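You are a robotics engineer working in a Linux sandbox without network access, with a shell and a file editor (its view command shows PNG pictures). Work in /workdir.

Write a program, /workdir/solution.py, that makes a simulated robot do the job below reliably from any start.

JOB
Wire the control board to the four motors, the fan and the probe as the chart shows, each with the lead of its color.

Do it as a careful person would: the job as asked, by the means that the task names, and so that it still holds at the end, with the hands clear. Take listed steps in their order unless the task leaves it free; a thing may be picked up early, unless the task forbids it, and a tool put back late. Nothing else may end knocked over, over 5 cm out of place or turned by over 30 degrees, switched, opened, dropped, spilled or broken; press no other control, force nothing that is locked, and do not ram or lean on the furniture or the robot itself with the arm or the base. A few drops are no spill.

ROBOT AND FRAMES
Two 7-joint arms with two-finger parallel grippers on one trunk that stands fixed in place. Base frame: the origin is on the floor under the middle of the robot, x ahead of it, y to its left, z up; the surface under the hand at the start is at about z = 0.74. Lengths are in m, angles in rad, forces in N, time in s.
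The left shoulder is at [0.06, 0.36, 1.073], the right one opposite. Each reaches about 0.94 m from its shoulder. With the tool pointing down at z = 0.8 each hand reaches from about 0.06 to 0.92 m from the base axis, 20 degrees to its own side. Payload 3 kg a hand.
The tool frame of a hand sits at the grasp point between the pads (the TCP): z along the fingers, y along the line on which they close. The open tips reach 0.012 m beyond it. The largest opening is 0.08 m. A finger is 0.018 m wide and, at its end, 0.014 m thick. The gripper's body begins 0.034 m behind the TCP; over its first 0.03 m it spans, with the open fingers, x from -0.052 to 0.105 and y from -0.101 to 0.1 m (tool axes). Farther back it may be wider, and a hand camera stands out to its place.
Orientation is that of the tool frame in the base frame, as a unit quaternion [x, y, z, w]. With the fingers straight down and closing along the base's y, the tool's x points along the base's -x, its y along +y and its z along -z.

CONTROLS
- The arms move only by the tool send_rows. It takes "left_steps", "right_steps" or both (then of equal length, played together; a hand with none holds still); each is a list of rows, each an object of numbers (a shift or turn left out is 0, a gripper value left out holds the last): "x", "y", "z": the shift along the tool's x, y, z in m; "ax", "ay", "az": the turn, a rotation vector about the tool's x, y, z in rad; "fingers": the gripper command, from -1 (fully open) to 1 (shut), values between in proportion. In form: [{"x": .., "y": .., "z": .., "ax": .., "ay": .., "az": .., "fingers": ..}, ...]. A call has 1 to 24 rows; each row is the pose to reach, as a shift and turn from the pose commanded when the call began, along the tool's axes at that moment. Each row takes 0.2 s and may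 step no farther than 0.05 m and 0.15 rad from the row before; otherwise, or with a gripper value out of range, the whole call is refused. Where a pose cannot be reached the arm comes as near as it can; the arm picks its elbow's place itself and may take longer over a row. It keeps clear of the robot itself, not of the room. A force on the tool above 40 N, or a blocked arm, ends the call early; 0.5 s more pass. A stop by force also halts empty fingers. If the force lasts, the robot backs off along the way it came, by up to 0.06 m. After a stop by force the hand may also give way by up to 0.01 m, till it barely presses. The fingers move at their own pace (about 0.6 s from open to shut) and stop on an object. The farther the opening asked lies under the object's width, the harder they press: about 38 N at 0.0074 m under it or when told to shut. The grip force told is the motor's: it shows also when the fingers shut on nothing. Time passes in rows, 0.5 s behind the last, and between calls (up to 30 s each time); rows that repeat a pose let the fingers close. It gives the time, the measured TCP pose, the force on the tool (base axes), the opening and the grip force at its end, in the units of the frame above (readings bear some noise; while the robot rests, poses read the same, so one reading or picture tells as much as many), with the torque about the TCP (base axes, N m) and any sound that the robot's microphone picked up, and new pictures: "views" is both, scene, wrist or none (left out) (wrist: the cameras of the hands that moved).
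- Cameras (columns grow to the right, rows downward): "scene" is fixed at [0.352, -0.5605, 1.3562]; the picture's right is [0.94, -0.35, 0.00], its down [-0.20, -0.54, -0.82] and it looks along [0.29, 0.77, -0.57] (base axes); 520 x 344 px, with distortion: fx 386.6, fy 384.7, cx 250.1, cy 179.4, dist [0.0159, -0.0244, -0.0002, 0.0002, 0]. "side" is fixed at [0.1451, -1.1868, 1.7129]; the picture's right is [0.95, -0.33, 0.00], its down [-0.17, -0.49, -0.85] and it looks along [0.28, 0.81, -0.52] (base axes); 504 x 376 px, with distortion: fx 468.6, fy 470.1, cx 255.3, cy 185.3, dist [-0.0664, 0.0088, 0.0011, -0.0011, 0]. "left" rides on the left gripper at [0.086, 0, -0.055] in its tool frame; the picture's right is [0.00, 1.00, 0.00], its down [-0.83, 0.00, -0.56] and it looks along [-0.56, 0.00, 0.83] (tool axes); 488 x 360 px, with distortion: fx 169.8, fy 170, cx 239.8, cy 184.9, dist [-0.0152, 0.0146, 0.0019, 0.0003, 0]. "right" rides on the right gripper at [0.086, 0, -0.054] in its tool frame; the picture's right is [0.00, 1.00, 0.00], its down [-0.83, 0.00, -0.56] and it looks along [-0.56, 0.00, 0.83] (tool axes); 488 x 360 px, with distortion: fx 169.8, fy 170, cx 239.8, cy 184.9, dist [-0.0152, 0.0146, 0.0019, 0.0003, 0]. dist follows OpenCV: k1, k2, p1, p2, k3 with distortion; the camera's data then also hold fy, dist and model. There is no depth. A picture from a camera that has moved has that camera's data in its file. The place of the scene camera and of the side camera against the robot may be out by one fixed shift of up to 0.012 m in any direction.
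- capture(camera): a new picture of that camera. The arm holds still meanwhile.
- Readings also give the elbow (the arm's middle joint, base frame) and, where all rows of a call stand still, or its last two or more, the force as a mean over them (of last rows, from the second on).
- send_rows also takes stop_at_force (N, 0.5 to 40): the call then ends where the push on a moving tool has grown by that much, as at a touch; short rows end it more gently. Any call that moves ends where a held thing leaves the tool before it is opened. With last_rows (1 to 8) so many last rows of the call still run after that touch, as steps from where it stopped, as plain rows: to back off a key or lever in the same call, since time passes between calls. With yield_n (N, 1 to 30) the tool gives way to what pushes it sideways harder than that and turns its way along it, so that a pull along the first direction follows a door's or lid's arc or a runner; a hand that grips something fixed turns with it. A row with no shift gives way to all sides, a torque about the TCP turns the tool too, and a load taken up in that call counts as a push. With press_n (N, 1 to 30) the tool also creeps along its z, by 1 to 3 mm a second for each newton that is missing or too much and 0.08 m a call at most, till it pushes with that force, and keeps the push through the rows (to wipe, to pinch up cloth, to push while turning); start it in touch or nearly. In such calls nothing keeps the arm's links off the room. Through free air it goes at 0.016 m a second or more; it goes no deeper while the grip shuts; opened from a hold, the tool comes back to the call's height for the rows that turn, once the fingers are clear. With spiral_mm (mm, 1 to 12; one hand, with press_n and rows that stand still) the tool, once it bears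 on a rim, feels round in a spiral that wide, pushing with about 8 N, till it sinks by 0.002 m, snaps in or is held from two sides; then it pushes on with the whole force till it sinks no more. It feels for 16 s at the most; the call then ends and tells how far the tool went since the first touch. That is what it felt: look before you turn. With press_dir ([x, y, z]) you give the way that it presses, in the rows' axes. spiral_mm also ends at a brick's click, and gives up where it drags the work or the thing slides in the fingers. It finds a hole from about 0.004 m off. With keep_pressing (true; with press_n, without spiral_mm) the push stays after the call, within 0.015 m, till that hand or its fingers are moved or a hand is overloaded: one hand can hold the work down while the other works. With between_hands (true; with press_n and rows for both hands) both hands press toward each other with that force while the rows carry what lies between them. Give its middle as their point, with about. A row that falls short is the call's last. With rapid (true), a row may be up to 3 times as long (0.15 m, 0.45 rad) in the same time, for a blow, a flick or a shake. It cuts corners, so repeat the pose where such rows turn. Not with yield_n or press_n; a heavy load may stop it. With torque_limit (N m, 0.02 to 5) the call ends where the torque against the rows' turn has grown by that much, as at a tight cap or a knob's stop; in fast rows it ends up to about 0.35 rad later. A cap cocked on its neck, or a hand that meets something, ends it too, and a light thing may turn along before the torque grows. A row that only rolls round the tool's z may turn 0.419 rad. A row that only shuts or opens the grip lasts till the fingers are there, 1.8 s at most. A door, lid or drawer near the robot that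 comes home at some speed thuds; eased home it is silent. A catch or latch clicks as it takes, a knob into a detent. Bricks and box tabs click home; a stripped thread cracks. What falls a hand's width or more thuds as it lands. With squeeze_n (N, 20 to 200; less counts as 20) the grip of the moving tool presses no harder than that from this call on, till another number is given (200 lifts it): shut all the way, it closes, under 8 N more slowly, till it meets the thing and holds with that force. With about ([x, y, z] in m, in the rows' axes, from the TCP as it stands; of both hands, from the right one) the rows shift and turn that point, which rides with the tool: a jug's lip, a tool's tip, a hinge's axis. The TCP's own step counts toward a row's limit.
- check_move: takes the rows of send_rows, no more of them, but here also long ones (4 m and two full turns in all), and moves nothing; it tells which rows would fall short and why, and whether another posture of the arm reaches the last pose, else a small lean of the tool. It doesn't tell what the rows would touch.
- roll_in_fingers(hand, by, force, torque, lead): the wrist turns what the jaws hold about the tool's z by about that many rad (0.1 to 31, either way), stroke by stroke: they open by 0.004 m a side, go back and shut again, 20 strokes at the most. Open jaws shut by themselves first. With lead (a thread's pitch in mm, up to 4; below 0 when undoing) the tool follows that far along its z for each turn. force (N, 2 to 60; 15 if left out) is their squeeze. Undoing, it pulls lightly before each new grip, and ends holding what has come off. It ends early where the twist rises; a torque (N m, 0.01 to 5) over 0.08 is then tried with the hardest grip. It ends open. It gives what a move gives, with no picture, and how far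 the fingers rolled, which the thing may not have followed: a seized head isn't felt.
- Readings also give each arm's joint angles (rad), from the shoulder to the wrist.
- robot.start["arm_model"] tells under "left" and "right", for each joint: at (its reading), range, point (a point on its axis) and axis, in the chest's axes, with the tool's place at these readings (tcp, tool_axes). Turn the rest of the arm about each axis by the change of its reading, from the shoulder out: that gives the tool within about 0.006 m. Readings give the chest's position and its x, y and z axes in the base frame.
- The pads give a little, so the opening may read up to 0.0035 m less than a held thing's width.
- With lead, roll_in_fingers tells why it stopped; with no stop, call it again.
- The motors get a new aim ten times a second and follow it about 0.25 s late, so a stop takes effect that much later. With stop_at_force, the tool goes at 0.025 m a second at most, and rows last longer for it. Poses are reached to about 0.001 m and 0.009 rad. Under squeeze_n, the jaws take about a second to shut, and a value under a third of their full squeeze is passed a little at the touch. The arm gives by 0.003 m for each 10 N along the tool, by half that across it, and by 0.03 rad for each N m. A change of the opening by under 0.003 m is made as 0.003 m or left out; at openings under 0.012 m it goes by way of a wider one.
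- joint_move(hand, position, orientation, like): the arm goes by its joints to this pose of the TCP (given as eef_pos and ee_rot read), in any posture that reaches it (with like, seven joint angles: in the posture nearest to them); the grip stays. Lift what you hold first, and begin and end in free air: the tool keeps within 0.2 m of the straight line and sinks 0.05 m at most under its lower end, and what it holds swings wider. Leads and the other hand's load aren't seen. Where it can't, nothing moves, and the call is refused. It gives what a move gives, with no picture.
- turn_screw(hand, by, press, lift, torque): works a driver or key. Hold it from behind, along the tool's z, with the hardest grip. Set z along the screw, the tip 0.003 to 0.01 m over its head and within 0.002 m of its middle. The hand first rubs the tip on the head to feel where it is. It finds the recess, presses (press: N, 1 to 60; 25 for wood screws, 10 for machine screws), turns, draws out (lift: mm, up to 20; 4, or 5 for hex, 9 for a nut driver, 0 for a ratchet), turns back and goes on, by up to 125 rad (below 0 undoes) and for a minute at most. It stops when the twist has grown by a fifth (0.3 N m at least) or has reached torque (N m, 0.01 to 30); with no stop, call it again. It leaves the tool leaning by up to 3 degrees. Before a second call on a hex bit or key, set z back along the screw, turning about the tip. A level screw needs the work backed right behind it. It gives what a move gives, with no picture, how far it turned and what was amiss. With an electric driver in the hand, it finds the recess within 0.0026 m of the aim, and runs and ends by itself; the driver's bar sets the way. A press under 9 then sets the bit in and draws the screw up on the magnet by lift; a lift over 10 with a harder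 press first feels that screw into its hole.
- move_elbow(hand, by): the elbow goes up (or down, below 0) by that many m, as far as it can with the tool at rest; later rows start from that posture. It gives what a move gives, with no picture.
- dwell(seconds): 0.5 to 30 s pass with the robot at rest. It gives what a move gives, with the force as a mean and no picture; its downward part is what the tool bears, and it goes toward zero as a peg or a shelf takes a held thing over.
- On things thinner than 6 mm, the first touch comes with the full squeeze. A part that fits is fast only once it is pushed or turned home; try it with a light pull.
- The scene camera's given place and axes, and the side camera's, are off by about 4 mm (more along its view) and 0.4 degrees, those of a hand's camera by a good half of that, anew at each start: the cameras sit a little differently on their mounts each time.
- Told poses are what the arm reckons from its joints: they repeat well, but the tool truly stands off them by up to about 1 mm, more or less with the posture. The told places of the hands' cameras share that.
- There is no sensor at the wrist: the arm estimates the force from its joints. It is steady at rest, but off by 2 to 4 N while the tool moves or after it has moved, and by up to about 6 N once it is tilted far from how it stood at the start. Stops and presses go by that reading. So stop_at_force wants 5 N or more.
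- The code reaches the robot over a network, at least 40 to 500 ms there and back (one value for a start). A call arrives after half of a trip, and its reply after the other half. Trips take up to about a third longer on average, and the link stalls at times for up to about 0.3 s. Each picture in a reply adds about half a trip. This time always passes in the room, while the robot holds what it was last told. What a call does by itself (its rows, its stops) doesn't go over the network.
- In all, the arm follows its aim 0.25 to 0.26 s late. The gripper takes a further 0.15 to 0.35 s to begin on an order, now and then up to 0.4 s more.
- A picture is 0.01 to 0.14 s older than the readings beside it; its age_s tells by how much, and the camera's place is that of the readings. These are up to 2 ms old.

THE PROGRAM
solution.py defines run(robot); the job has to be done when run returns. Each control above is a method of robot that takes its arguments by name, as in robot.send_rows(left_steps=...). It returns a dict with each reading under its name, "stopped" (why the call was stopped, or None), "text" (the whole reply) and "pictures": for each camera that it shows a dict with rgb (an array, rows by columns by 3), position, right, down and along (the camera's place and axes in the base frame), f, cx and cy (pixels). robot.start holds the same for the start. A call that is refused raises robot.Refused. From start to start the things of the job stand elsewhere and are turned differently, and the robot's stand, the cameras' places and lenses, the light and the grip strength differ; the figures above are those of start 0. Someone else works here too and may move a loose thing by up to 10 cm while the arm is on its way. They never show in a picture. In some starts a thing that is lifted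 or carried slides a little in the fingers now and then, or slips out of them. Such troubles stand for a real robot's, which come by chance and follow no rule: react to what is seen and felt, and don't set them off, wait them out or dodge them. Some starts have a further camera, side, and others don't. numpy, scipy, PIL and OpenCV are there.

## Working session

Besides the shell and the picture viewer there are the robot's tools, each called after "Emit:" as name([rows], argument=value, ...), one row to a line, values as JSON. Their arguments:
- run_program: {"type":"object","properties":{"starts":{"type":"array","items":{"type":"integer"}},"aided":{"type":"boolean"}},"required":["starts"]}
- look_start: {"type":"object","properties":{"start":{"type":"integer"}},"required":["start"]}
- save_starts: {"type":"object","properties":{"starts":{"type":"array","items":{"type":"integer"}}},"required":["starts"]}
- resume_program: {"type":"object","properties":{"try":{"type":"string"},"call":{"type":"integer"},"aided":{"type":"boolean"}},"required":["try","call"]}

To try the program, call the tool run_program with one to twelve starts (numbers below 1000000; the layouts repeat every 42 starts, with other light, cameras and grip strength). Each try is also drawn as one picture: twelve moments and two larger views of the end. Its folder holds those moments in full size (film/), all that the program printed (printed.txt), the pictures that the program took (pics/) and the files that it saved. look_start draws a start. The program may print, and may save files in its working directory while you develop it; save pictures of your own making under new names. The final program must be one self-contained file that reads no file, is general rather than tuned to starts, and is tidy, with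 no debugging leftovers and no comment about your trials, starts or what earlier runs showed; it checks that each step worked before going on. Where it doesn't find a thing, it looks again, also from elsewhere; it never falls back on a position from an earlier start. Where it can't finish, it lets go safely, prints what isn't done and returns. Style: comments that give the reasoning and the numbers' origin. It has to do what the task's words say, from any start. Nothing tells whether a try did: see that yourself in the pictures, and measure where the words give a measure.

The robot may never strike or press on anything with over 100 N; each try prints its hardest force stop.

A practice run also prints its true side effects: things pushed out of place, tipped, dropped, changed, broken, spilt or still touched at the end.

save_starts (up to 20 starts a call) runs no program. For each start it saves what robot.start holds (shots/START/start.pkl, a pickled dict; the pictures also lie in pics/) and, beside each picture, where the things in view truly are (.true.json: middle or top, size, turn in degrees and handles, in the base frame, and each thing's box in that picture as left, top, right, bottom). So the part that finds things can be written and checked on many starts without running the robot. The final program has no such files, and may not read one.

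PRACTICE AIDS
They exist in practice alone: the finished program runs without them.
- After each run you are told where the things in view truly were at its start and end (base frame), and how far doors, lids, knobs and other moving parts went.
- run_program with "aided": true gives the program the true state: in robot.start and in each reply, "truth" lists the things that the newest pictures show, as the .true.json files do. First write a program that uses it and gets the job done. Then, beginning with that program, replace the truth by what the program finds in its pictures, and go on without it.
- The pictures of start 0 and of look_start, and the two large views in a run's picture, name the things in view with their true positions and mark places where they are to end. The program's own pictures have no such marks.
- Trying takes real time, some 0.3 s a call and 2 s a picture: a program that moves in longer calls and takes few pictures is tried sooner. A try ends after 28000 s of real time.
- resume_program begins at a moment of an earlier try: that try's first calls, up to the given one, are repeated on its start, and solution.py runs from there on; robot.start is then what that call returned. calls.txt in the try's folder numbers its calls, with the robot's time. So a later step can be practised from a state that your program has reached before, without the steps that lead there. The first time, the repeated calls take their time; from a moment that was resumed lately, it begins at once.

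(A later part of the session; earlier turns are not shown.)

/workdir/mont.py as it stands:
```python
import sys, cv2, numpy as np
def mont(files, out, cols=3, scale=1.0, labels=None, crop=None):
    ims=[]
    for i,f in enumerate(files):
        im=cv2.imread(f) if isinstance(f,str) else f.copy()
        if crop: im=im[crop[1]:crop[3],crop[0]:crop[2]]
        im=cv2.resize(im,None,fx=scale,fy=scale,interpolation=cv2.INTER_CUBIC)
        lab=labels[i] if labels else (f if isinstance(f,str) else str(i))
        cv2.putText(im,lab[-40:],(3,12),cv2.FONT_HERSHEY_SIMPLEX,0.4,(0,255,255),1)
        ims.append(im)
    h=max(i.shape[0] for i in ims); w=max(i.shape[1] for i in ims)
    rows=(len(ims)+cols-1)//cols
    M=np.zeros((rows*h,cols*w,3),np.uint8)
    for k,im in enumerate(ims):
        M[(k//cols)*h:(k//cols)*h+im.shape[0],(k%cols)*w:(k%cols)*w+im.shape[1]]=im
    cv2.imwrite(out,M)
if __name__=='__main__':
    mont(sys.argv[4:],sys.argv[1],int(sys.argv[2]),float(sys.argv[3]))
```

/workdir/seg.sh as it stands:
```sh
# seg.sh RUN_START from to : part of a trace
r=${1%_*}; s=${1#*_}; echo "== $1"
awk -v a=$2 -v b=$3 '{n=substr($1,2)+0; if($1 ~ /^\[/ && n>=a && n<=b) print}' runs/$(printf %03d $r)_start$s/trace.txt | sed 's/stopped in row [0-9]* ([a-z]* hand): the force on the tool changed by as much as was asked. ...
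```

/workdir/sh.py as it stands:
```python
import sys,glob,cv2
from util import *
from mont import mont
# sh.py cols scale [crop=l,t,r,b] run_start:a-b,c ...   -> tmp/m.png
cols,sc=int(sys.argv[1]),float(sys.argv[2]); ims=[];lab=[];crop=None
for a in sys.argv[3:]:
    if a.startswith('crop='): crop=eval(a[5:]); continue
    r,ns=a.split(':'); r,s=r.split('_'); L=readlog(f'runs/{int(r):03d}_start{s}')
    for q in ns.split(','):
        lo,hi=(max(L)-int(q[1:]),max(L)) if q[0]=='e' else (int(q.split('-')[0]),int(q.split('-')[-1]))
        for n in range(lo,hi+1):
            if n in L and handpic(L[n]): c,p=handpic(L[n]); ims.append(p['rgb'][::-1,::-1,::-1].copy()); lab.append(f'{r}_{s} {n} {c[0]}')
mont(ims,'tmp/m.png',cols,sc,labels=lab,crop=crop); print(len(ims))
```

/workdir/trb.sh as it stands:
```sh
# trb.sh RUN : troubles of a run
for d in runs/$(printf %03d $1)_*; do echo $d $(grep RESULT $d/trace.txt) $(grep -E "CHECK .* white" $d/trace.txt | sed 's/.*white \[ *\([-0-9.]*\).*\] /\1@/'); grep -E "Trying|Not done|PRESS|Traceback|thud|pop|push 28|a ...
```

Emit:
run_program(starts=[80,60,83,120,45,55,199,65,50,48,81,51])

```text
start 80: the program ran to its end; ended at 835 s after 312 calls; force stops 0; side effects: none; picture: runs/047_start80/film.png
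truly, at the start (base frame, m): red lead middle [0.631, 0.398, 0.743]; red plug middle [0.755, 0.359, 0.747], turned -94.0 degrees; red plug middle [0.759, 0.419, 0.747], turned -94.0 degrees; yellow lead middle [0.631, 0.656, 0.743]; yellow plug middle [0.712, 0.554, 0.747], turned -128.0 degrees; yellow plug middle [0.749, 0.602, 0.747], turned -128.0 degrees; green lead middle [0.562, 0.139, 0.744]; green plug middle [0.69, 0.104, 0.747], turned -91.0 degrees; green plug middle [0.686, 0.174, 0.747], turned -89.0 degrees; blue lead middle [0.626, 0.162, 0.743]; blue plug middle [0.753, 0.187, 0.747], turned -92.0 degrees; blue plug middle [0.752, 0.127, 0.747], turned -92.0 degrees; orange lead middle [0.638, -0.203, 0.743]; orange plug middle [0.727, -0.108, 0.747], turned -56.0 degrees; orange plug middle [0.76, -0.158, 0.747], turned -56.0 degrees; white lead middle [0.625, -0.041, 0.743]
truly, at the end (base frame, m): red lead middle [0.681, 0.383, 0.752]; red plug middle [0.799, 0.27, 0.77], turned -90.0 degrees; red plug middle [0.799, 0.495, 0.77], turned -90.0 degrees; yellow lead middle [0.677, 0.326, 0.754]; yellow plug middle [0.799, 0.234, 0.77], turned -90.0 degrees; yellow plug middle [0.799, 0.425, 0.77], turned -90.0 degrees; green lead middle [0.676, 0.274, 0.751]; green plug middle [0.799, 0.198, 0.769], turned -90.0 degrees; green plug middle [0.799, 0.355, 0.77], turned -90.0 degrees; blue lead middle [0.675, 0.089, 0.753]; blue plug middle [0.799, 0.162, 0.77], turned -90.0 degrees; blue plug middle [0.799, 0.005, 0.77], turned -90.0 degrees; orange lead middle [0.68, 0.022, 0.755]; orange plug middle [0.799, 0.126, 0.77], turned -90.0 degrees; orange plug middle [0.799, -0.065, 0.77], turned -90.0 degrees; white lead middle [0.684, -0.019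, 0.756]

start 60: the program ran to its end; ended at 871 s after 294 calls; force stops 0; side effects: none; picture: runs/047_start60/film.png
truly, at the start (base frame, m): red lead middle [0.62, 0.396, 0.743]; red plug middle [0.749, 0.392, 0.747], turned -79.0 degrees; red plug middle [0.738, 0.45, 0.747], turned -79.0 degrees; yellow lead middle [0.621, 0.629, 0.743]; yellow plug middle [0.739, 0.574, 0.747], turned -101.0 degrees; yellow plug middle [0.751, 0.633, 0.747], turned -101.0 degrees; green lead middle [0.63, 0.275, 0.743]; green plug middle [0.759, 0.292, 0.747], turned -69.0 degrees; green plug middle [0.738, 0.348, 0.747], turned -69.0 degrees; blue lead middle [0.58, 0.109, 0.743]; blue plug middle [0.674, 0.198, 0.747], turned -60.0 degrees; blue plug middle [0.704, 0.146, 0.747], turned -60.0 degrees; orange lead middle [0.608, -0.03, 0.744]; orange plug middle [0.728, -0.076, 0.747], turned -123.0 degrees; orange plug middle [0.695, -0.127, 0.747], turned -123.0 degrees; white lead middle [0.551, -0.023, 0.744]
truly, at the end (base frame, m): red lead middle [0.681, 0.428, 0.752]; red plug middle [0.799, 0.32, 0.77], turned -90.0 degrees; red plug middle [0.799, 0.545, 0.77], turned -90.0 degrees; yellow lead middle [0.677, 0.376, 0.755]; yellow plug middle [0.799, 0.284, 0.77], turned -90.0 degrees; yellow plug middle [0.799, 0.475, 0.77], turned -90.0 degrees; green lead middle [0.675, 0.33, 0.752]; green plug middle [0.799, 0.248, 0.77], turned -90.0 degrees; green plug middle [0.799, 0.405, 0.77], turned -90.0 degrees; blue lead middle [0.675, 0.13, 0.753]; blue plug middle [0.799, 0.212, 0.77], turned -91.0 degrees; blue plug middle [0.799, 0.055, 0.77], turned -90.0 degrees; orange lead middle [0.773, 0.132, 0.767]; orange plug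 middle [0.799, 0.176, 0.771], turned -90.0 degrees; orange plug middle [0.799, -0.015, 0.77], turned 89.0 degrees; white lead middle [0.778, 0.079, 0.794]

start 83: the program ran to its end; ended at 905 s after 327 calls; force stops 0; side effects: none; picture: runs/047_start83/film.png
truly, at the start (base frame, m): red lead middle [0.623, 0.387, 0.743]; red plug middle [0.752, 0.377, 0.747], turned -81.0 degrees; red plug middle [0.743, 0.437, 0.747], turned -81.0 degrees; yellow lead middle [0.645, 0.614, 0.743]; yellow plug middle [0.745, 0.531, 0.747], turned -116.0 degrees; yellow plug middle [0.772, 0.585, 0.747], turned -116.0 degrees; green lead middle [0.631, 0.2, 0.743]; green plug middle [0.761, 0.197, 0.747], turned -78.0 degrees; green plug middle [0.749, 0.256, 0.747], turned -78.0 degrees; blue lead middle [0.561, 0.087, 0.743]; blue plug middle [0.679, 0.142, 0.747], turned -79.0 degrees; blue plug middle [0.69, 0.082, 0.747], turned -76.0 degrees; orange lead middle [0.616, -0.173, 0.743]; orange plug middle [0.745, -0.184, 0.747], turned -108.0 degrees; orange plug middle [0.727, -0.241, 0.747], turned -108.0 degrees; white lead middle [0.608, 0.023, 0.744]
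truly, at the end (base frame, m): red lead middle [0.681, 0.382, 0.753]; red plug middle [0.799, 0.27, 0.77], turned -90.0 degrees; red plug middle [0.799, 0.495, 0.77], turned -90.0 degrees; yellow lead middle [0.677, 0.327, 0.755]; yellow plug middle [0.799, 0.234, 0.77], turned -90.0 degrees; yellow plug middle [0.799, 0.425, 0.77], turned -90.0 degrees; green lead middle [0.676, 0.275, 0.752]; green plug middle [0.799, 0.198, 0.77], turned -90.0 degrees; green plug middle [0.799, 0.355, 0.77], turned -90.0 degrees; blue lead middle [0.676, 0.08, 0.752]; blue plug middle [0.799, 0.162, 0.77], turned -90.0 degrees; blue plug middle [0.799, 0.005, 0.77], turned -90.0 degrees; orange lead middle [0.677, 0.032, 0.755]; orange plug middle [0.799, 0.126, 0.77], turned -90.0 degrees; orange plug middle [0.799, -0.065, 0.77], turned -90.0 degrees; white lead middle [0.681, -0.022, 0.753]

start 120: the program ran to its end; ended at 924 s after 356 calls; force stops 0; side effects: none; picture: runs/047_start120/film.png
truly, at the start (base frame, m): red lead middle [0.539, 0.266, 0.743]; red plug middle [0.662, 0.303, 0.747], turned -62.0 degrees; red plug middle [0.636, 0.356, 0.747], turned -59.0 degrees; yellow lead middle [0.57, 0.532, 0.743]; yellow plug middle [0.691, 0.484, 0.747], turned -98.0 degrees; yellow plug middle [0.7, 0.543, 0.747], turned -98.0 degrees; green lead middle [0.615, 0.191, 0.744]; green plug middle [0.734, 0.14, 0.747], turned -101.0 degrees; green plug middle [0.745, 0.198, 0.747], turned -96.0 degrees; blue lead middle [0.636, 0.066, 0.743]; blue plug middle [0.765, 0.075, 0.747], turned -99.0 degrees; blue plug middle [0.755, 0.015, 0.747], turned -99.0 degrees; orange lead middle [0.607, -0.206, 0.743]; orange plug middle [0.73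, -0.165, 0.747], turned -85.0 degrees; orange plug middle [0.735, -0.225, 0.747], turned -85.0 degrees; white lead middle [0.514, -0.075, 0.742]
truly, at the end (base frame, m): red lead middle [0.68, 0.34, 0.752]; red plug middle [0.799, 0.221, 0.77], turned -93.0 degrees; red plug middle [0.799, 0.445, 0.77], turned -90.0 degrees; yellow lead middle [0.677, 0.276, 0.755]; yellow plug middle [0.799, 0.184, 0.77], turned -90.0 degrees; yellow plug middle [0.799, 0.375, 0.77], turned -90.0 degrees; green lead middle [0.675, 0.224, 0.753]; green plug middle [0.799, 0.148, 0.77], turned -90.0 degrees; green plug middle [0.799, 0.305, 0.77], turned -90.0 degrees; blue lead middle [0.676, 0.037, 0.752]; blue plug middle [0.799, 0.112, 0.77], turned -90.0 degrees; blue plug middle [0.799, -0.045, 0.77], turned -90.0 degrees; orange lead middle [0.679, -0.037, 0.754]; orange plug middle [0.799, 0.076, 0.77], turned -90.0 degrees; orange plug middle [0.799, -0.115, 0.77], turned -90.0 degrees; white lead middle [0.683, -0.06, 0.752]

start 45: the program ran to its end; ended at 832 s after 308 calls; force stops 0; side effects: none; picture: runs/047_start45/film.png
truly, at the start (base frame, m): red lead middle [0.564, 0.416, 0.743]; red plug middle [0.686, 0.415, 0.747], turned -77.0 degrees; red plug middle [0.687, 0.474, 0.747], turned -77.0 degrees; yellow lead middle [0.577, 0.601, 0.743]; yellow plug middle [0.681, 0.523, 0.747], turned -113.0 degrees; yellow plug middle [0.704, 0.578, 0.747], turned -113.0 degrees; green lead middle [0.56, 0.311, 0.744]; green plug middle [0.674, 0.246, 0.747], turned -107.0 degrees; green plug middle [0.688, 0.306, 0.747], turned -107.0 degrees; blue lead middle [0.574, 0.102, 0.745]; blue plug middle [0.675, 0.185, 0.747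], turned -67.0 degrees; blue plug middle [0.698, 0.131, 0.747], turned -66.0 degrees; orange lead middle [0.551, -0.046, 0.743]; orange plug middle [0.674, -0.086, 0.747], turned -121.0 degrees; orange plug middle [0.643, -0.137, 0.747], turned -121.0 degrees; white lead middle [0.587, 0.066, 0.743]
truly, at the end (base frame, m): red lead middle [0.633, 0.421, 0.753]; red plug middle [0.749, 0.32, 0.77], turned -90.0 degrees; red plug middle [0.749, 0.545, 0.77], turned -90.0 degrees; yellow lead middle [0.629, 0.396, 0.754]; yellow plug middle [0.749, 0.284, 0.77], turned -90.0 degrees; yellow plug middle [0.749, 0.475, 0.77], turned -90.0 degrees; green lead middle [0.626, 0.326, 0.752]; green plug middle [0.749, 0.248, 0.77], turned -90.0 degrees; green plug middle [0.749, 0.405, 0.77], turned -90.0 degrees; blue lead middle [0.626, 0.144, 0.751]; blue plug middle [0.749, 0.212, 0.77], turned -90.0 degrees; blue plug middle [0.749, 0.055, 0.77], turned -90.0 degrees; orange lead middle [0.63, 0.06, 0.754]; orange plug middle [0.749, 0.176, 0.77], turned -89.0 degrees; orange plug middle [0.749, -0.015, 0.77], turned -90.0 degrees; white lead middle [0.632, 0.036, 0.753]

start 55: the program ran to its end; ended at 820 s after 309 calls; force stops 0; side effects: none; picture: runs/047_start55/film.png
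truly, at the start (base frame, m): red lead middle [0.527, 0.254, 0.742]; red plug middle [0.653, 0.288, 0.747], turned -62.0 degrees; red plug middle [0.624, 0.341, 0.747], turned -62.0 degrees; yellow lead middle [0.537, 0.456, 0.743]; yellow plug middle [0.657, 0.405, 0.747], turned -100.0 degrees; yellow plug middle [0.667, 0.465, 0.747], turned -100.0 degrees; green lead middle [0.637, 0.268, 0.743]; green plug middle [0.745, 0.204, 0.747], turned -113.0 degrees; green plug middle [0.769, 0.259, 0.747], turned -114.0 degrees; blue lead middle [0.599, 0.012, 0.743]; blue plug middle [0.685, 0.108, 0.747], turned -54.0 degrees; blue plug middle [0.72, 0.06, 0.747], turned -57.0 degrees; orange lead middle [0.627, -0.189, 0.743]; orange plug middle [0.755, -0.21, 0.747], turned -109.0 degrees; orange plug middle [0.732, -0.265, 0.747], turned -113.0 degrees; white lead middle [0.592, -0.124, 0.744]
truly, at the end (base frame, m): red lead middle [0.684, 0.315, 0.753]; red plug middle [0.799, 0.22, 0.77], turned -90.0 degrees; red plug middle [0.799, 0.445, 0.77], turned -89.0 degrees; yellow lead middle [0.678, 0.294, 0.754]; yellow plug middle [0.799, 0.184, 0.77], turned -90.0 degrees; yellow plug middle [0.799, 0.375, 0.77], turned -90.0 degrees; green lead middle [0.686, 0.195, 0.753]; green plug middle [0.799, 0.148, 0.77], turned -90.0 degrees; green plug middle [0.799, 0.305, 0.77], turned -90.0 degrees; blue lead middle [0.675, 0.038, 0.752]; blue plug middle [0.799, 0.112, 0.77], turned -90.0 degrees; blue plug middle [0.799, -0.045, 0.77], turned -90.0 degrees; orange lead middle [0.677, -0.017, 0.754]; orange plug middle [0.799, 0.076, 0.77], turned -90.0 degrees; orange plug middle [0.799, -0.115, 0.77], turned -90.0 degrees; white lead middle [0.681,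 -0.07, 0.753]

start 199: the program ran to its end; ended at 785 s after 293 calls; force stops 0; side effects: none; picture: runs/047_start199/film.png
truly, at the start (base frame, m): red lead middle [0.497, 0.356, 0.743]; red plug middle [0.625, 0.334, 0.747], turned -87.0 degrees; red plug middle [0.622, 0.393, 0.747], turned -87.0 degrees; yellow lead middle [0.568, 0.561, 0.743]; yellow plug middle [0.682, 0.498, 0.747], turned -106.0 degrees; yellow plug middle [0.698, 0.555, 0.747], turned -106.0 degrees; green lead middle [0.553, 0.268, 0.743]; green plug middle [0.655, 0.221, 0.747], turned -123.0 degrees; green plug middle [0.688, 0.272, 0.747], turned -123.0 degrees; blue lead middle [0.556, 0.089, 0.743]; blue plug middle [0.661, 0.131, 0.747], turned -60.0 degrees; blue plug middle [0.691, 0.079, 0.747], turned -60.0 degrees; orange lead middle [0.602, -0.294, 0.743]; orange plug middle [0.691, -0.2, 0.747], turned -57.0 degrees; orange plug middle [0.724, -0.25, 0.747], turned -57.0 degrees; white lead middle [0.491, 0.085, 0.743]
truly, at the end (base frame, m): red lead middle [0.632, 0.37, 0.753]; red plug middle [0.749, 0.27, 0.77], turned -90.0 degrees; red plug middle [0.749, 0.495, 0.77], turned -90.0 degrees; yellow lead middle [0.629, 0.345, 0.755]; yellow plug middle [0.749, 0.234, 0.77], turned -90.0 degrees; yellow plug middle [0.749, 0.425, 0.77], turned -90.0 degrees; green lead middle [0.633, 0.246, 0.751]; green plug middle [0.749, 0.198, 0.77], turned -90.0 degrees; green plug middle [0.749, 0.355, 0.77], turned -90.0 degrees; blue lead middle [0.634, 0.116, 0.754]; blue plug middle [0.749, 0.162, 0.77], turned -90.0 degrees; blue plug middle [0.749, 0.005, 0.77], turned -90.0 degrees; orange lead middle [0.627, 0.034, 0.755]; orange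 plug middle [0.749, 0.126, 0.77], turned -90.0 degrees; orange plug middle [0.749, -0.065, 0.77], turned -90.0 degrees; white lead middle [0.632, -0.017, 0.752]

start 65: the program ran to its end; ended at 814 s after 312 calls; force stops 0; side effects: none; picture: runs/047_start65/film.png
truly, at the start (base frame, m): red lead middle [0.528, 0.329, 0.743]; red plug middle [0.656, 0.305, 0.747], turned -87.0 degrees; red plug middle [0.653, 0.365, 0.747], turned -87.0 degrees; yellow lead middle [0.632, 0.546, 0.743]; yellow plug middle [0.759, 0.515, 0.747], turned -90.0 degrees; yellow plug middle [0.759, 0.575, 0.747], turned -90.0 degrees; green lead middle [0.579, 0.127, 0.743]; green plug middle [0.712, 0.133, 0.747], turned -65.0 degrees; green plug middle [0.687, 0.187, 0.747], turned -65.0 degrees; blue lead middle [0.596, 0.019, 0.744]; blue plug middle [0.723, 0.052, 0.747], turned -93.0 degrees; blue plug middle [0.72, -0.008, 0.747], turned -93.0 degrees; orange lead middle [0.505, -0.099, 0.743]; orange plug middle [0.635, -0.093, 0.747], turned -100.0 degrees; orange plug middle [0.624, -0.152, 0.747], turned -100.0 degrees; white lead middle [0.488, 0.031, 0.743]
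truly, at the end (base frame, m): red lead middle [0.632, 0.331, 0.752]; red plug middle [0.749, 0.22, 0.77], turned -90.0 degrees; red plug middle [0.749, 0.445, 0.77], turned -90.0 degrees; yellow lead middle [0.627, 0.277, 0.754]; yellow plug middle [0.749, 0.184, 0.77], turned -90.0 degrees; yellow plug middle [0.749, 0.375, 0.77], turned -90.0 degrees; green lead middle [0.626, 0.236, 0.753]; green plug middle [0.749, 0.148, 0.77], turned -90.0 degrees; green plug middle [0.749, 0.305, 0.77], turned -90.0 degrees; blue lead middle [0.626, 0.022, 0.752]; blue plug middle [0.749, 0.112, 0.77], turned -90.0 degrees; blue plug middle [0.749, -0.045, 0.77], turned -90.0 degrees; orange lead middle [0.627, -0.027, 0.754]; orange plug middle [0.749, 0.076, 0.77], turned -90.0 degrees; orange plug middle [0.749, -0.115, 0.77], turned -90.0 degrees; white lead middle [0.637, -0.05, 0.754]

start 50: the program ran to its end; ended at 710 s after 273 calls; force stops 0; side effects: none; picture: runs/047_start50/film.png
truly, at the start (base frame, m): red lead middle [0.633, 0.351, 0.743]; red plug middle [0.761, 0.337, 0.747], turned -91.0 degrees; red plug middle [0.754, 0.394, 0.747], turned -81.0 degrees; yellow lead middle [0.635, 0.584, 0.743]; yellow plug middle [0.732, 0.497, 0.747], turned -119.0 degrees; yellow plug middle [0.761, 0.549, 0.747], turned -119.0 degrees; green lead middle [0.59, 0.221, 0.743]; green plug middle [0.698, 0.138, 0.747], turned -123.0 degrees; green plug middle [0.709, 0.193, 0.747], turned -116.0 degrees; blue lead middle [0.584, -0.001, 0.743]; blue plug middle [0.704, 0.048, 0.747], turned -81.0 degrees; blue plug middle [0.712, -0.012, 0.747], turned -81.0 degrees; orange lead middle [0.634, -0.289, 0.743]; orange plug middle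 [0.744, -0.22, 0.747], turned -71.0 degrees; orange plug middle [0.763, -0.277, 0.747], turned -71.0 degrees; white lead middle [0.628, -0.076, 0.744]
truly, at the end (base frame, m): red lead middle [0.681, 0.329, 0.753]; red plug middle [0.799, 0.22, 0.77], turned -90.0 degrees; red plug middle [0.799, 0.445, 0.77], turned -90.0 degrees; yellow lead middle [0.677, 0.276, 0.754]; yellow plug middle [0.799, 0.184, 0.77], turned -90.0 degrees; yellow plug middle [0.799, 0.375, 0.77], turned -90.0 degrees; green lead middle [0.675, 0.224, 0.751]; green plug middle [0.799, 0.148, 0.77], turned -90.0 degrees; green plug middle [0.799, 0.305, 0.77], turned -90.0 degrees; blue lead middle [0.691, 0.053, 0.751]; blue plug middle [0.799, 0.112, 0.77], turned -90.0 degrees; blue plug middle [0.799, -0.045, 0.77], turned -90.0 degrees; orange lead middle [0.677, -0.018, 0.754]; orange plug middle [0.799, 0.076, 0.77], turned -90.0 degrees; orange plug middle [0.799, -0.115, 0.77], turned -90.0 degrees; white lead middle [0.685, -0.067, 0.751]

start 48: the program ran to its end; ended at 1023 s after 376 calls; force stops 0; side effects: none; picture: runs/047_start48/film.png
truly, at the start (base frame, m): red lead middle [0.541, 0.509, 0.745]; red plug middle [0.645, 0.428, 0.747], turned -118.0 degrees; red plug middle [0.664, 0.48, 0.747], turned -120.0 degrees; yellow lead middle [0.545, 0.512, 0.744]; yellow plug middle [0.678, 0.535, 0.747], turned -69.0 degrees; yellow plug middle [0.646, 0.585, 0.747], turned -66.0 degrees; green lead middle [0.575, 0.369, 0.744]; green plug middle [0.698, 0.327, 0.747], turned -95.0 degrees; green plug middle [0.704, 0.387, 0.747], turned -95.0 degrees; blue lead middle [0.579, 0.31, 0.743]; blue plug middle [0.702, 0.268,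 0.747], turned -122.0 degrees; blue plug middle [0.67, 0.218, 0.747], turned -122.0 degrees; orange lead middle [0.6, -0.162, 0.743]; orange plug middle [0.727, -0.136, 0.747], turned -92.0 degrees; orange plug middle [0.725, -0.196, 0.747], turned -92.0 degrees; white lead middle [0.576, -0.026, 0.743]
truly, at the end (base frame, m): red lead middle [0.634, 0.418, 0.753]; red plug middle [0.749, 0.32, 0.77], turned -90.0 degrees; red plug middle [0.749, 0.545, 0.769], turned -90.0 degrees; yellow lead middle [0.628, 0.388, 0.752]; yellow plug middle [0.749, 0.285, 0.77], turned -91.0 degrees; yellow plug middle [0.749, 0.475, 0.77], turned -90.0 degrees; green lead middle [0.625, 0.332, 0.752]; green plug middle [0.749, 0.248, 0.77], turned -90.0 degrees; green plug middle [0.749, 0.405, 0.77], turned -90.0 degrees; blue lead middle [0.627, 0.126, 0.753]; blue plug middle [0.749, 0.212, 0.77], turned -90.0 degrees; blue plug middle [0.749, 0.055, 0.77], turned -90.0 degrees; orange lead middle [0.627, 0.083, 0.754]; orange plug middle [0.749, 0.176, 0.77], turned -90.0 degrees; orange plug middle [0.749, -0.015, 0.77], turned -90.0 degrees; white lead middle [0.631, 0.031, 0.753]

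start 81: the program ran to its end; ended at 769 s after 277 calls; force stops 0; side effects: none; picture: runs/047_start81/film.png
truly, at the start (base frame, m): red lead middle [0.578, 0.319, 0.743]; red plug middle [0.71, 0.35, 0.747], turned -68.0 degrees; red plug middle [0.674, 0.396, 0.747], turned -66.0 degrees; yellow lead middle [0.548, 0.608, 0.743]; yellow plug middle [0.65, 0.529, 0.747], turned -114.0 degrees; yellow plug middle [0.675, 0.583, 0.747], turned -114.0 degrees; green lead middle [0.595, 0.281, 0.744]; green plug middle [0.717, 0.238, 0.747], turned -96.0 degrees; green plug middle [0.725, 0.298, 0.747], turned -97.0 degrees; blue lead middle [0.512, 0.183, 0.744]; blue plug middle [0.641, 0.176, 0.747], turned -107.0 degrees; blue plug middle [0.624, 0.119, 0.747], turned -107.0 degrees; orange lead middle [0.573, -0.244, 0.743]; orange plug middle [0.681, -0.171, 0.747], turned -69.0 degrees; orange plug middle [0.702, -0.227, 0.747], turned -69.0 degrees; white lead middle [0.575, 0.073, 0.743]
truly, at the end (base frame, m): red lead middle [0.631, 0.38, 0.752]; red plug middle [0.749, 0.27, 0.77], turned -90.0 degrees; red plug middle [0.749, 0.495, 0.77], turned -90.0 degrees; yellow lead middle [0.627, 0.326, 0.755]; yellow plug middle [0.749, 0.234, 0.77], turned -90.0 degrees; yellow plug middle [0.749, 0.425, 0.77], turned -90.0 degrees; green lead middle [0.625, 0.273, 0.753]; green plug middle [0.749, 0.198, 0.77], turned -90.0 degrees; green plug middle [0.749, 0.355, 0.77], turned -90.0 degrees; blue lead middle [0.625, 0.082, 0.753]; blue plug middle [0.749, 0.162, 0.77], turned -90.0 degrees; blue plug middle [0.749, 0.005, 0.77], turned -90.0 degrees; orange lead middle [0.627, 0.033, 0.754]; orange plug middle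 [0.749, 0.126, 0.77], turned -90.0 degrees; orange plug middle [0.749, -0.065, 0.769], turned -90.0 degrees; white lead middle [0.631, -0.018, 0.752]

start 51: the program ran to its end; ended at 802 s after 297 calls; force stops 0; side effects: none; picture: runs/047_start51/film.png
truly, at the start (base frame, m): red lead middle [0.49, 0.415, 0.743]; red plug middle [0.593, 0.327, 0.747], turned -122.0 degrees; red plug middle [0.61, 0.385, 0.747], turned -118.0 degrees; yellow lead middle [0.58, 0.469, 0.743]; yellow plug middle [0.703, 0.413, 0.747], turned -84.0 degrees; yellow plug middle [0.696, 0.473, 0.747], turned -84.0 degrees; green lead middle [0.578, 0.32, 0.743]; green plug middle [0.672, 0.232, 0.747], turned -120.0 degrees; green plug middle [0.702, 0.284, 0.747], turned -120.0 degrees; blue lead middle [0.564, 0.088, 0.744]; blue plug middle [0.68, 0.145, 0.747], turned -77.0 degrees; blue plug middle [0.694, 0.087, 0.747], turned -77.0 degrees; orange lead middle [0.562, -0.157, 0.743]; orange plug middle [0.68, -0.104, 0.747], turned -79.0 degrees; orange plug middle [0.692, -0.163, 0.747], turned -79.0 degrees; white lead middle [0.505, 0.016, 0.743]
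truly, at the end (base frame, m): red lead middle [0.632, 0.375, 0.755]; red plug middle [0.749, 0.27, 0.77], turned -90.0 degrees; red plug middle [0.749, 0.495, 0.77], turned -90.0 degrees; yellow lead middle [0.63, 0.349, 0.754]; yellow plug middle [0.749, 0.234, 0.77], turned -90.0 degrees; yellow plug middle [0.749, 0.425, 0.77], turned -90.0 degrees; green lead middle [0.626, 0.273, 0.752]; green plug middle [0.749, 0.198, 0.77], turned -90.0 degrees; green plug middle [0.749, 0.355, 0.77], turned -90.0 degrees; blue lead middle [0.626, 0.094, 0.753]; blue plug middle [0.749, 0.162, 0.77], turned -90.0 degrees; blue plug middle [0.749, 0.005, 0.77], turned -90.0 degrees; orange lead middle [0.631, 0.011, 0.755]; orange plug middle [0.749, 0.126, 0.77], turned -91.0 degrees; orange plug middle [0.749, -0.065, 0.769], turned -90.0 degrees; white lead middle [0.632, -0.015, 0.751]
```

```bash
cd /workdir; bash trb.sh 47
```

```text
runs/047_start120 [356] RESULT 12 20 924.1 -0.2@0.58 0.3@0.82
[73] Trying again: the fingers came down on something.
[188] Trying again: the fingers came down on something.
[201] Trying again: the fingers shut on nothing.
[213] Trying again: the fingers came down on something.
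runs/047_start199 [293] RESULT 12 15 785.0 0.2@0.73 0.9@0.81
runs/047_start45 [308] RESULT 12 16 831.9 -0.5@0.54 -0.@0.83
runs/047_start48 [376] RESULT 12 19 1023.2 -0.2@0.61 0.@0.82
[138] push 28 True [-1.1 -1.7 -0.5]
[151] Trying again: the fingers shut on nothing.
[359] PRESS 0.32 0.0075
runs/047_start50 [273] RESULT 12 13 709.5 -0.1@0.62 -0.3@0.81
runs/047_start51 [297] RESULT 12 15 802.4 -0.4@0.65 0.@0.77
[259] push 28 True [-1.6  3.7 -1. ]
runs/047_start55 [309] RESULT 12 16 819.7 -0.3@0.58 -0.2@0.79
[151] Trying again: another cord is caught between the fingers.
runs/047_start60 [294] RESULT 12 14 870.8 -0.9@0.58 0.6@0.68
[156] push 28 True [-3.9  0.5  2. ]
[197] push 28 False [ 4.4 -0.5 -2.7]
[200] Trying again: the plug does not go in.
runs/047_start65 [312] RESULT 12 14 813.9 -0.4@0.59 0.4@0.68
[279] PRESS 0.018 0.0079
[288] PRESS 0.054 0.0077
[297] PRESS 0.09 0.0078
runs/047_start80 [312] RESULT 12 16 835.0 -0.5@0.57 0.6@0.77
[147] Trying again: the fingers came down on something.
runs/047_start81 [277] RESULT 12 14 769.0 -0.4@0.66 0.4@0.84
runs/047_start83 [327] RESULT 12 16 904.9 -1.@0.57 -0.3@0.8
```

```bash
cd /workdir && bash seg.sh 47_60 100 300 | grep -v "STOP\|push 16\|tuck" | cut -c1-190; python sh.py 4 0.75 47_60:196-275
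```

```text
== 47_60
[100] scan [('orange', -117, -355, -37, 75), ('orange', -84, -304, -31, 71), ('yellow', -62, 403, -8, 88), ('yellow', -75, 345, -15, 88), ('blue', -139, -36, 30, 83), ('blue', -109, -87, 30,
[100] CONNECT white -0.09 left
[103] lying white [-160.2 -167.8  -22.6] [28.3 -2.7 -2. ] 0.96
[103] grip True 0.0 [ 0.  12.3  0. ]
[106] gap 0.0151
[109] held [-0.2 -0.3  0.3] [ 0.  -0.2  0.1] 1.0 socket [-0.  -0.4  0.2] 0.86
[117] scan [('orange', -138, -322, -76, 90), ('orange', -87, -303, -68, 80), ('yellow', -62, 403, -8, 88), ('yellow', -75, 345, -15, 88), ('blue', -138, -35, 31, 88), ('blue', -108, -87, 34,
[118] CONNECT white -0.32 right
[121] lying white [ -68.3 -216.4  -23.3] [-1.  -0.7 -0.7] 0.95
[121] grip True 0.0 [ 0.  14.3  0. ]
[124] gap 0.0151
[127] held [-1.3  0.1  0.3] [-0.5  1.3 -0.4] 1.0 socket [ 0.  -0.2 -0.4] 0.9
[130] push 30 True [8.9 0.2 0.7]
[131] push 30 True [9.  0.2 0.9]
[137] scan [('orange', -138, -319, -79, 92), ('orange', -88, -303, -71, 69), ('yellow', -62, 403, -8, 88), ('yellow', -75, 345, -15, 88), ('blue', -138, -38, 33, 83), ('blue', -107, -88, 30,
[138] CONNECT orange -0.054 left
[141] lying orange [ -85.5 -301.3  -23.2] [-68.5  -2.8  -1.1] 0.83
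[141] grip True 2.75 [14.3 12.2  0. ]
[144] gap 0.0151
[148] held [-0.8 -0.8  1.7] [-3.4  9.5 -6. ] 0.66 socket [0. 4. 4.] 0.12
[151] push 30 False [ 1.4  0.1 -0.1]
[152] push 30 False [ 1.2 -0.1 -0.2]
[154] held [-1.3 -0.1  1. ] [-0.2  1.7  0. ] 0.75 socket [ 0. -4. -4.] 0.32
[156]      left [14.5  0.3  1.1] [-3.9, 0.5, 2.0] 0.0151 ['the left tool went since the first touch: [0.0073, 0.0001, 0.0016]', 'heard: snap', 'stopped in row 4 (left hand): it sank and bear
[156] push 28 True [-3.9  0.5  2. ]
[162] scan [('orange', -87, -196, -102, 81), ('yellow', -62, 403, -8, 88), ('yellow', -75, 345, -15, 88), ('blue', -154, -15, -165, 73), ('blue', -123, 4, 56, 73)] {('orange', 'white'): 12, 
[163] scan [('orange', -87, -196, -97, 87), ('yellow', -62, 403, -8, 88), ('yellow', -75, 345, -15, 88), ('blue', -155, -7, 41, 88), ('blue', -122, 3, 55, 86)] {('orange', 'white'): 12, ('wh
[163] CONNECT orange -0.24 left
[166] lying orange [ -86.3 -195.7  -22.8] [-94.2  -2.6   2.1] 0.94
[166] grip True 0.6 [14.3 12.4  9.7]
[169] gap 0.0155
[172] held [-0.5 -0.4  0.6] [-0.5  1.7 -3.6] 1.0 socket [ 0.   0.  -0.4] 0.9
[175] push 30 True [ 9.8 -0.4  0.7]
[181] scan [('yellow', -74, 343, -12, 91), ('yellow', -62, 403, -8, 88), ('blue', -154, -8, 38, 86), ('blue', -124, 4, 56, 81)] {('orange', 'white'): 12, ('white', 'orange'): 15, ('orange', 
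[181] CONNECT blue -0.17 left
[184] lying blue [-122.8    3.6  -23.2] [55.1 -1.6 -0.2] 0.81
[184] grip True 0.62 [-14.3  13.4   0. ]
[187] gap 0.0151
[191] held [ 2.  -0.3  0.5] [-0.   6.9  1. ] 0.91 socket [-0.  -0.2 -0.4] 0.74
[195] held [ 2.7 -0.2  0.7] [-0.2  3.5  0.3] 0.88 socket [-0.  -0.2 -0.2] 0.77
[197]      left [11.9 -0.8  1.7] [4.4, -0.5, -2.7] 0.0151 ['the left tool went since the first touch: [0.0051, -0.0011, 0.0011]', 'stopped in row 4 (left hand): it sank and bears again, or i
[197] push 28 False [ 4.4 -0.5 -2.7]
[198] put [ -82.8 -131.9  -12. ] 34.38
[200] Trying again: the plug does not go in.
[206] scan [('yellow', -63, 403, -11, 86), ('yellow', -75, 345, -11, 82), ('blue', -154, -8, 38, 86)] {('orange', 'white'): 12, ('white', 'orange'): 15, ('orange', 'blue'): 6}
[207] scan [('yellow', -75, 344, -11, 74), ('yellow', -64, 404, -21, 71), ('blue', -154, -8, 38, 86)] {('orange', 'white'): 12, ('white', 'orange'): 15, ('orange', 'blue'): 6}
[208] scan [('yellow', -73, 342, -14, 86), ('yellow', -64, 404, -21, 71), ('blue', -156, -9, 59, 93), ('blue', -79, -130, 33, 85)] {('orange', 'white'): 12, ('white', 'orange'): 15, ('orange
[209] scan [('yellow', -73, 342, -14, 86), ('yellow', -64, 404, -21, 71), ('blue', -156, -9, 60, 93), ('blue', -79, -129, 30, 85)] {('orange', 'white'): 12, ('white', 'orange'): 15, ('orange
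[209] CONNECT blue -0.17 left
[212] lying blue [ -77.8 -128.8  -23.4] [33.4 -2.4  0.9] 0.92
[212] grip True 0.0 [ 0.  12.6  0. ]
[215] gap 0.0151
[218] held [-0.2  0.1  0.2] [0.  1.5 0.6] 0.97 socket [-0.   0.2 -0.2] 0.81
[221] push 30 True [ 9.7 -0.6  0.2]
[227] scan [('yellow', -76, 341, -15, 84), ('yellow', -64, 404, -21, 71), ('blue', -156, -9, 57, 89)] {('orange', 'white'): 12, ('white', 'orange'): 15, ('orange', 'blue'): 6}
[227] CONNECT blue -0.018 left
[230] lying blue [-155.1   -8.5  -23.5] [56.  -2.  -0.5] 0.93
[230] grip True 0.0 [ 0. 13.  0.]
[233] gap 0.0151
[236] held [-0.   0.2  0.5] [0.5 1.2 0.1] 1.0 socket [ 0.   0.  -0.4] 0.6
[239] push 30 True [9.5 0.3 0.2]
[246] scan [('yellow', -63, 403, -11, 87), ('yellow', -75, 344, -14, 83)] {('orange', 'white'): 12, ('white', 'orange'): 15, ('orange', 'blue'): 6}
[246] CONNECT yellow 0.054 left
[249] lying yellow [-74.4 345.3 -22.7] [-11.8  -1.7  -0. ] 0.93
[249] grip True 0.6 [-28.6  13.3   0. ]
[252] gap 0.0151
[256] held [ 6.5 -0.2 -0. ] [-0.8  1.2 -0.4] 0.97 socket [0.  0.  0.6] 0.6
[259] push 30 True [10.3 -0.  -0.1]
[265] scan [('yellow', -73, 364, 60, 86)] {('orange', 'white'): 12, ('white', 'orange'): 15, ('orange', 'blue'): 6}
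[265] CONNECT yellow 0.24 left
[268] lying yellow [-71.8 364.2 -22.7] [59.1 -2.4 -0.9] 0.93
[268] grip True 0.35 [ 0.  12.6 -9.7]
[271] gap 0.0151
[274] held [0.3 0.4 0.7] [0.2 1.3 1.2] 1.0 socket [-0.   0.2 -0.4] 0.92
[277] push 30 True [ 9.2 -0.   0.4]
[285] CHECK 0.17 green [ 0.2  0.2 -0.3] 0.78
[285] CHECK 0.24 yellow [-0.1  0.2 -0.1] 0.97
[285] CHECK 0.32 red [-0.3  0.1 -0. ] 0.96
[288] CHECK -0.09 white [-0.9 -0.  -0.5] 0.58
[288] CHECK -0.054 orange [ 1.2 -0.2  1.2] 0.57
[288] CHECK -0.018 blue [0.8 0.  0. ] 0.94
[288] CHECK 0.018 green [ 0.6  0.2 -0.1] 0.99
[288] CHECK 0.054 yellow [ 0.9  0.3 -0.1] 1.0
[288] CHECK 0.09 red [ 0.8  0.4 -0.3] 1.0
[292] CHECK -0.32 white [ 0.6 -0.8 -0.8] 0.68
[292] CHECK -0.24 orange [ 0.6  0.2 -0.3] 0.81
[292] CHECK -0.17 blue [ 1.4  0.4 -0.5] 0.98
[294] RESULT 12 14 870.8
[294] All leads are plugged in.
27
```

View /workdir/tmp/m.png

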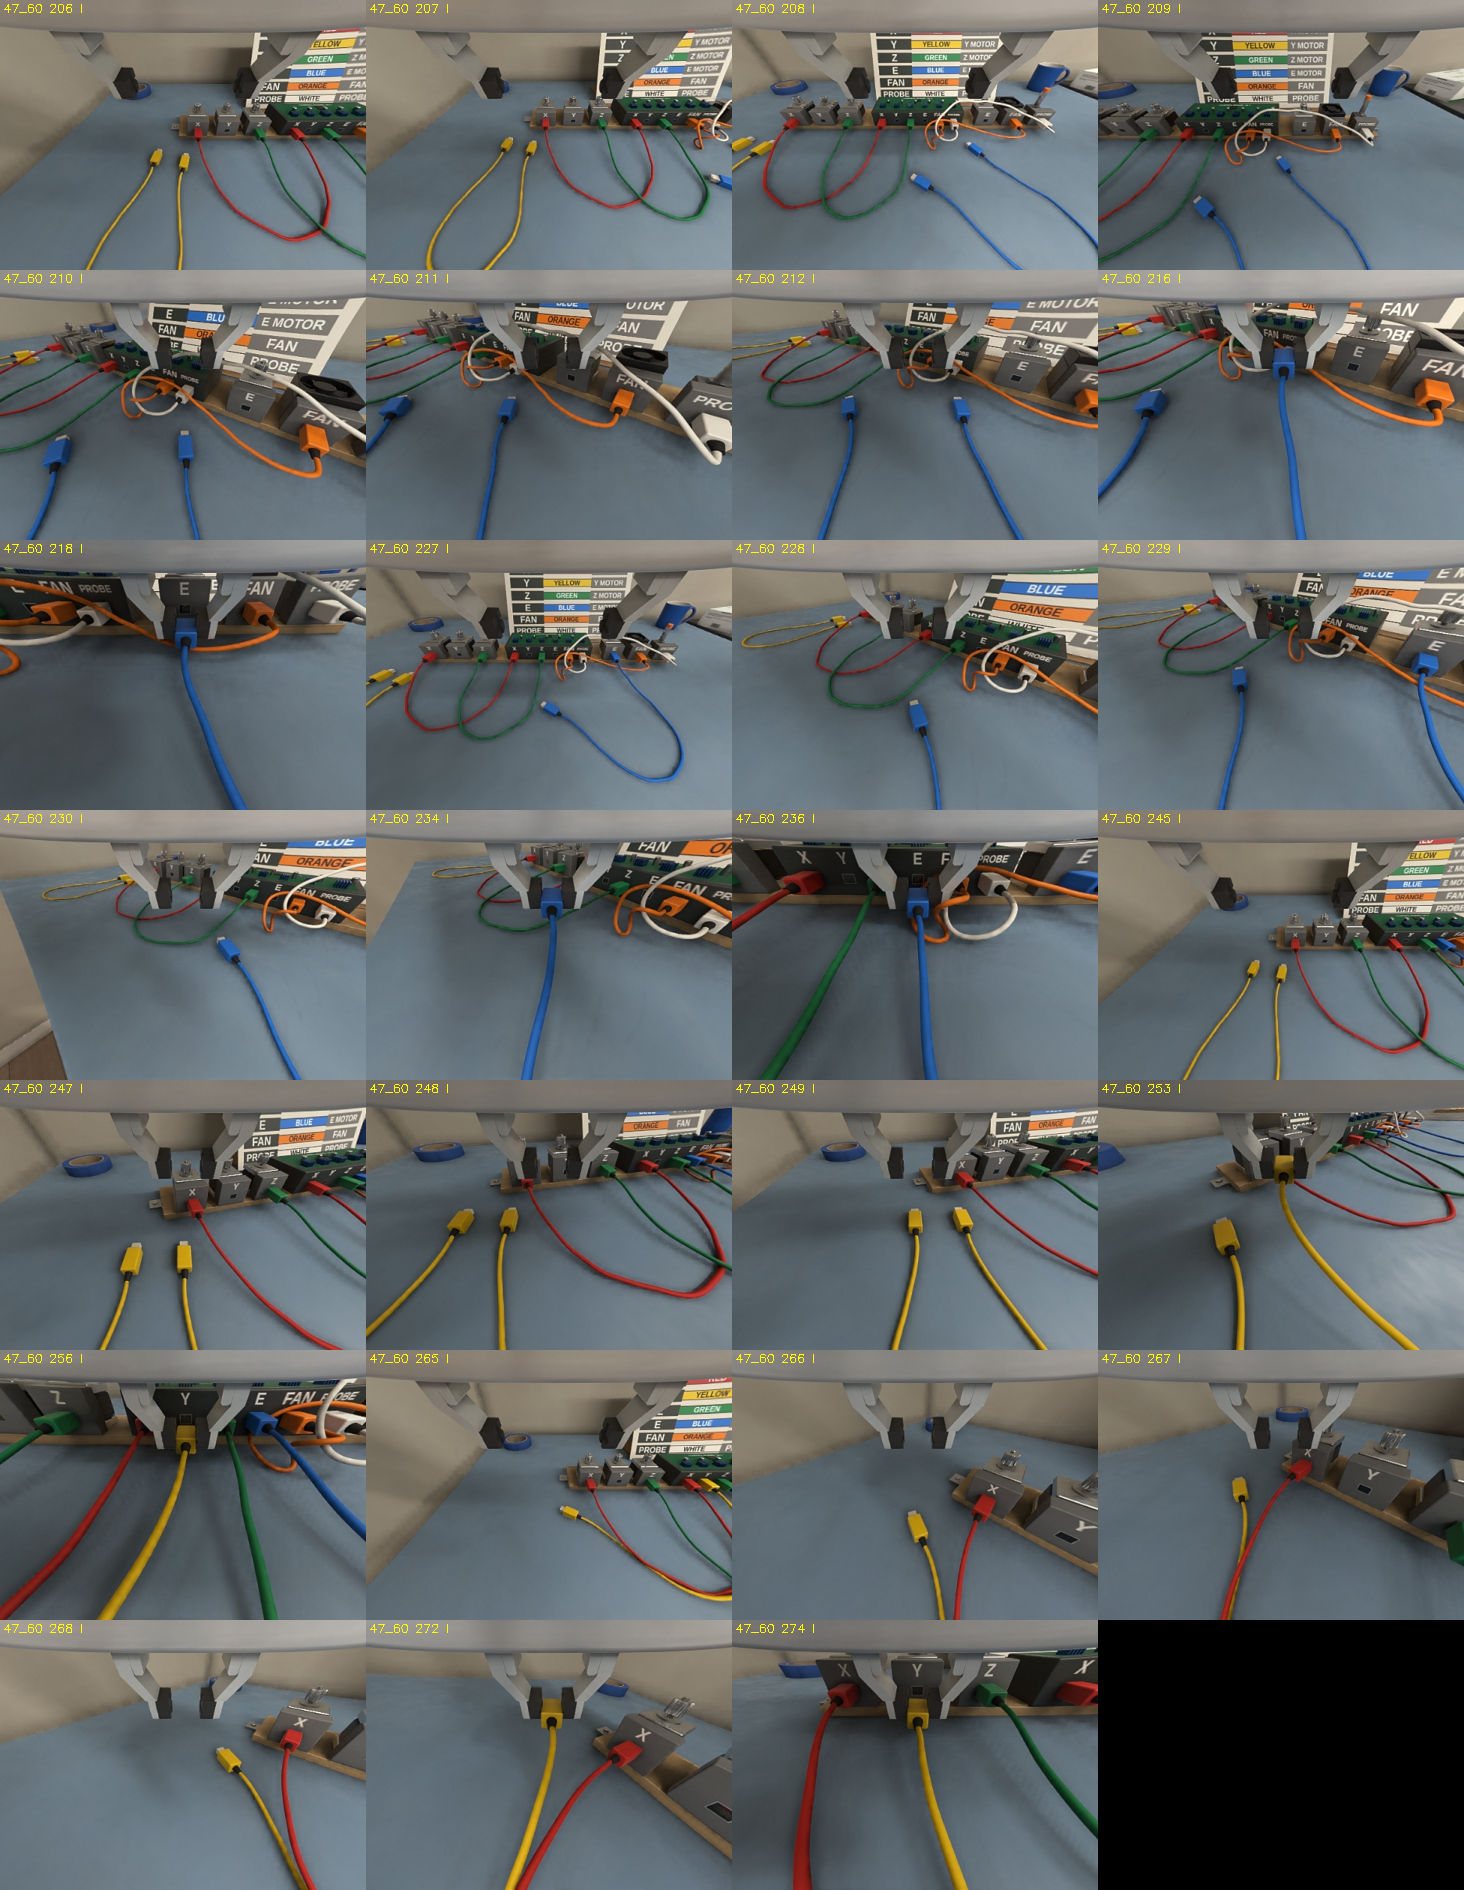

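```bash
cd /workdir && python sh.py 4 0.75 47_60:136-165,287,291
```

```text
13
```

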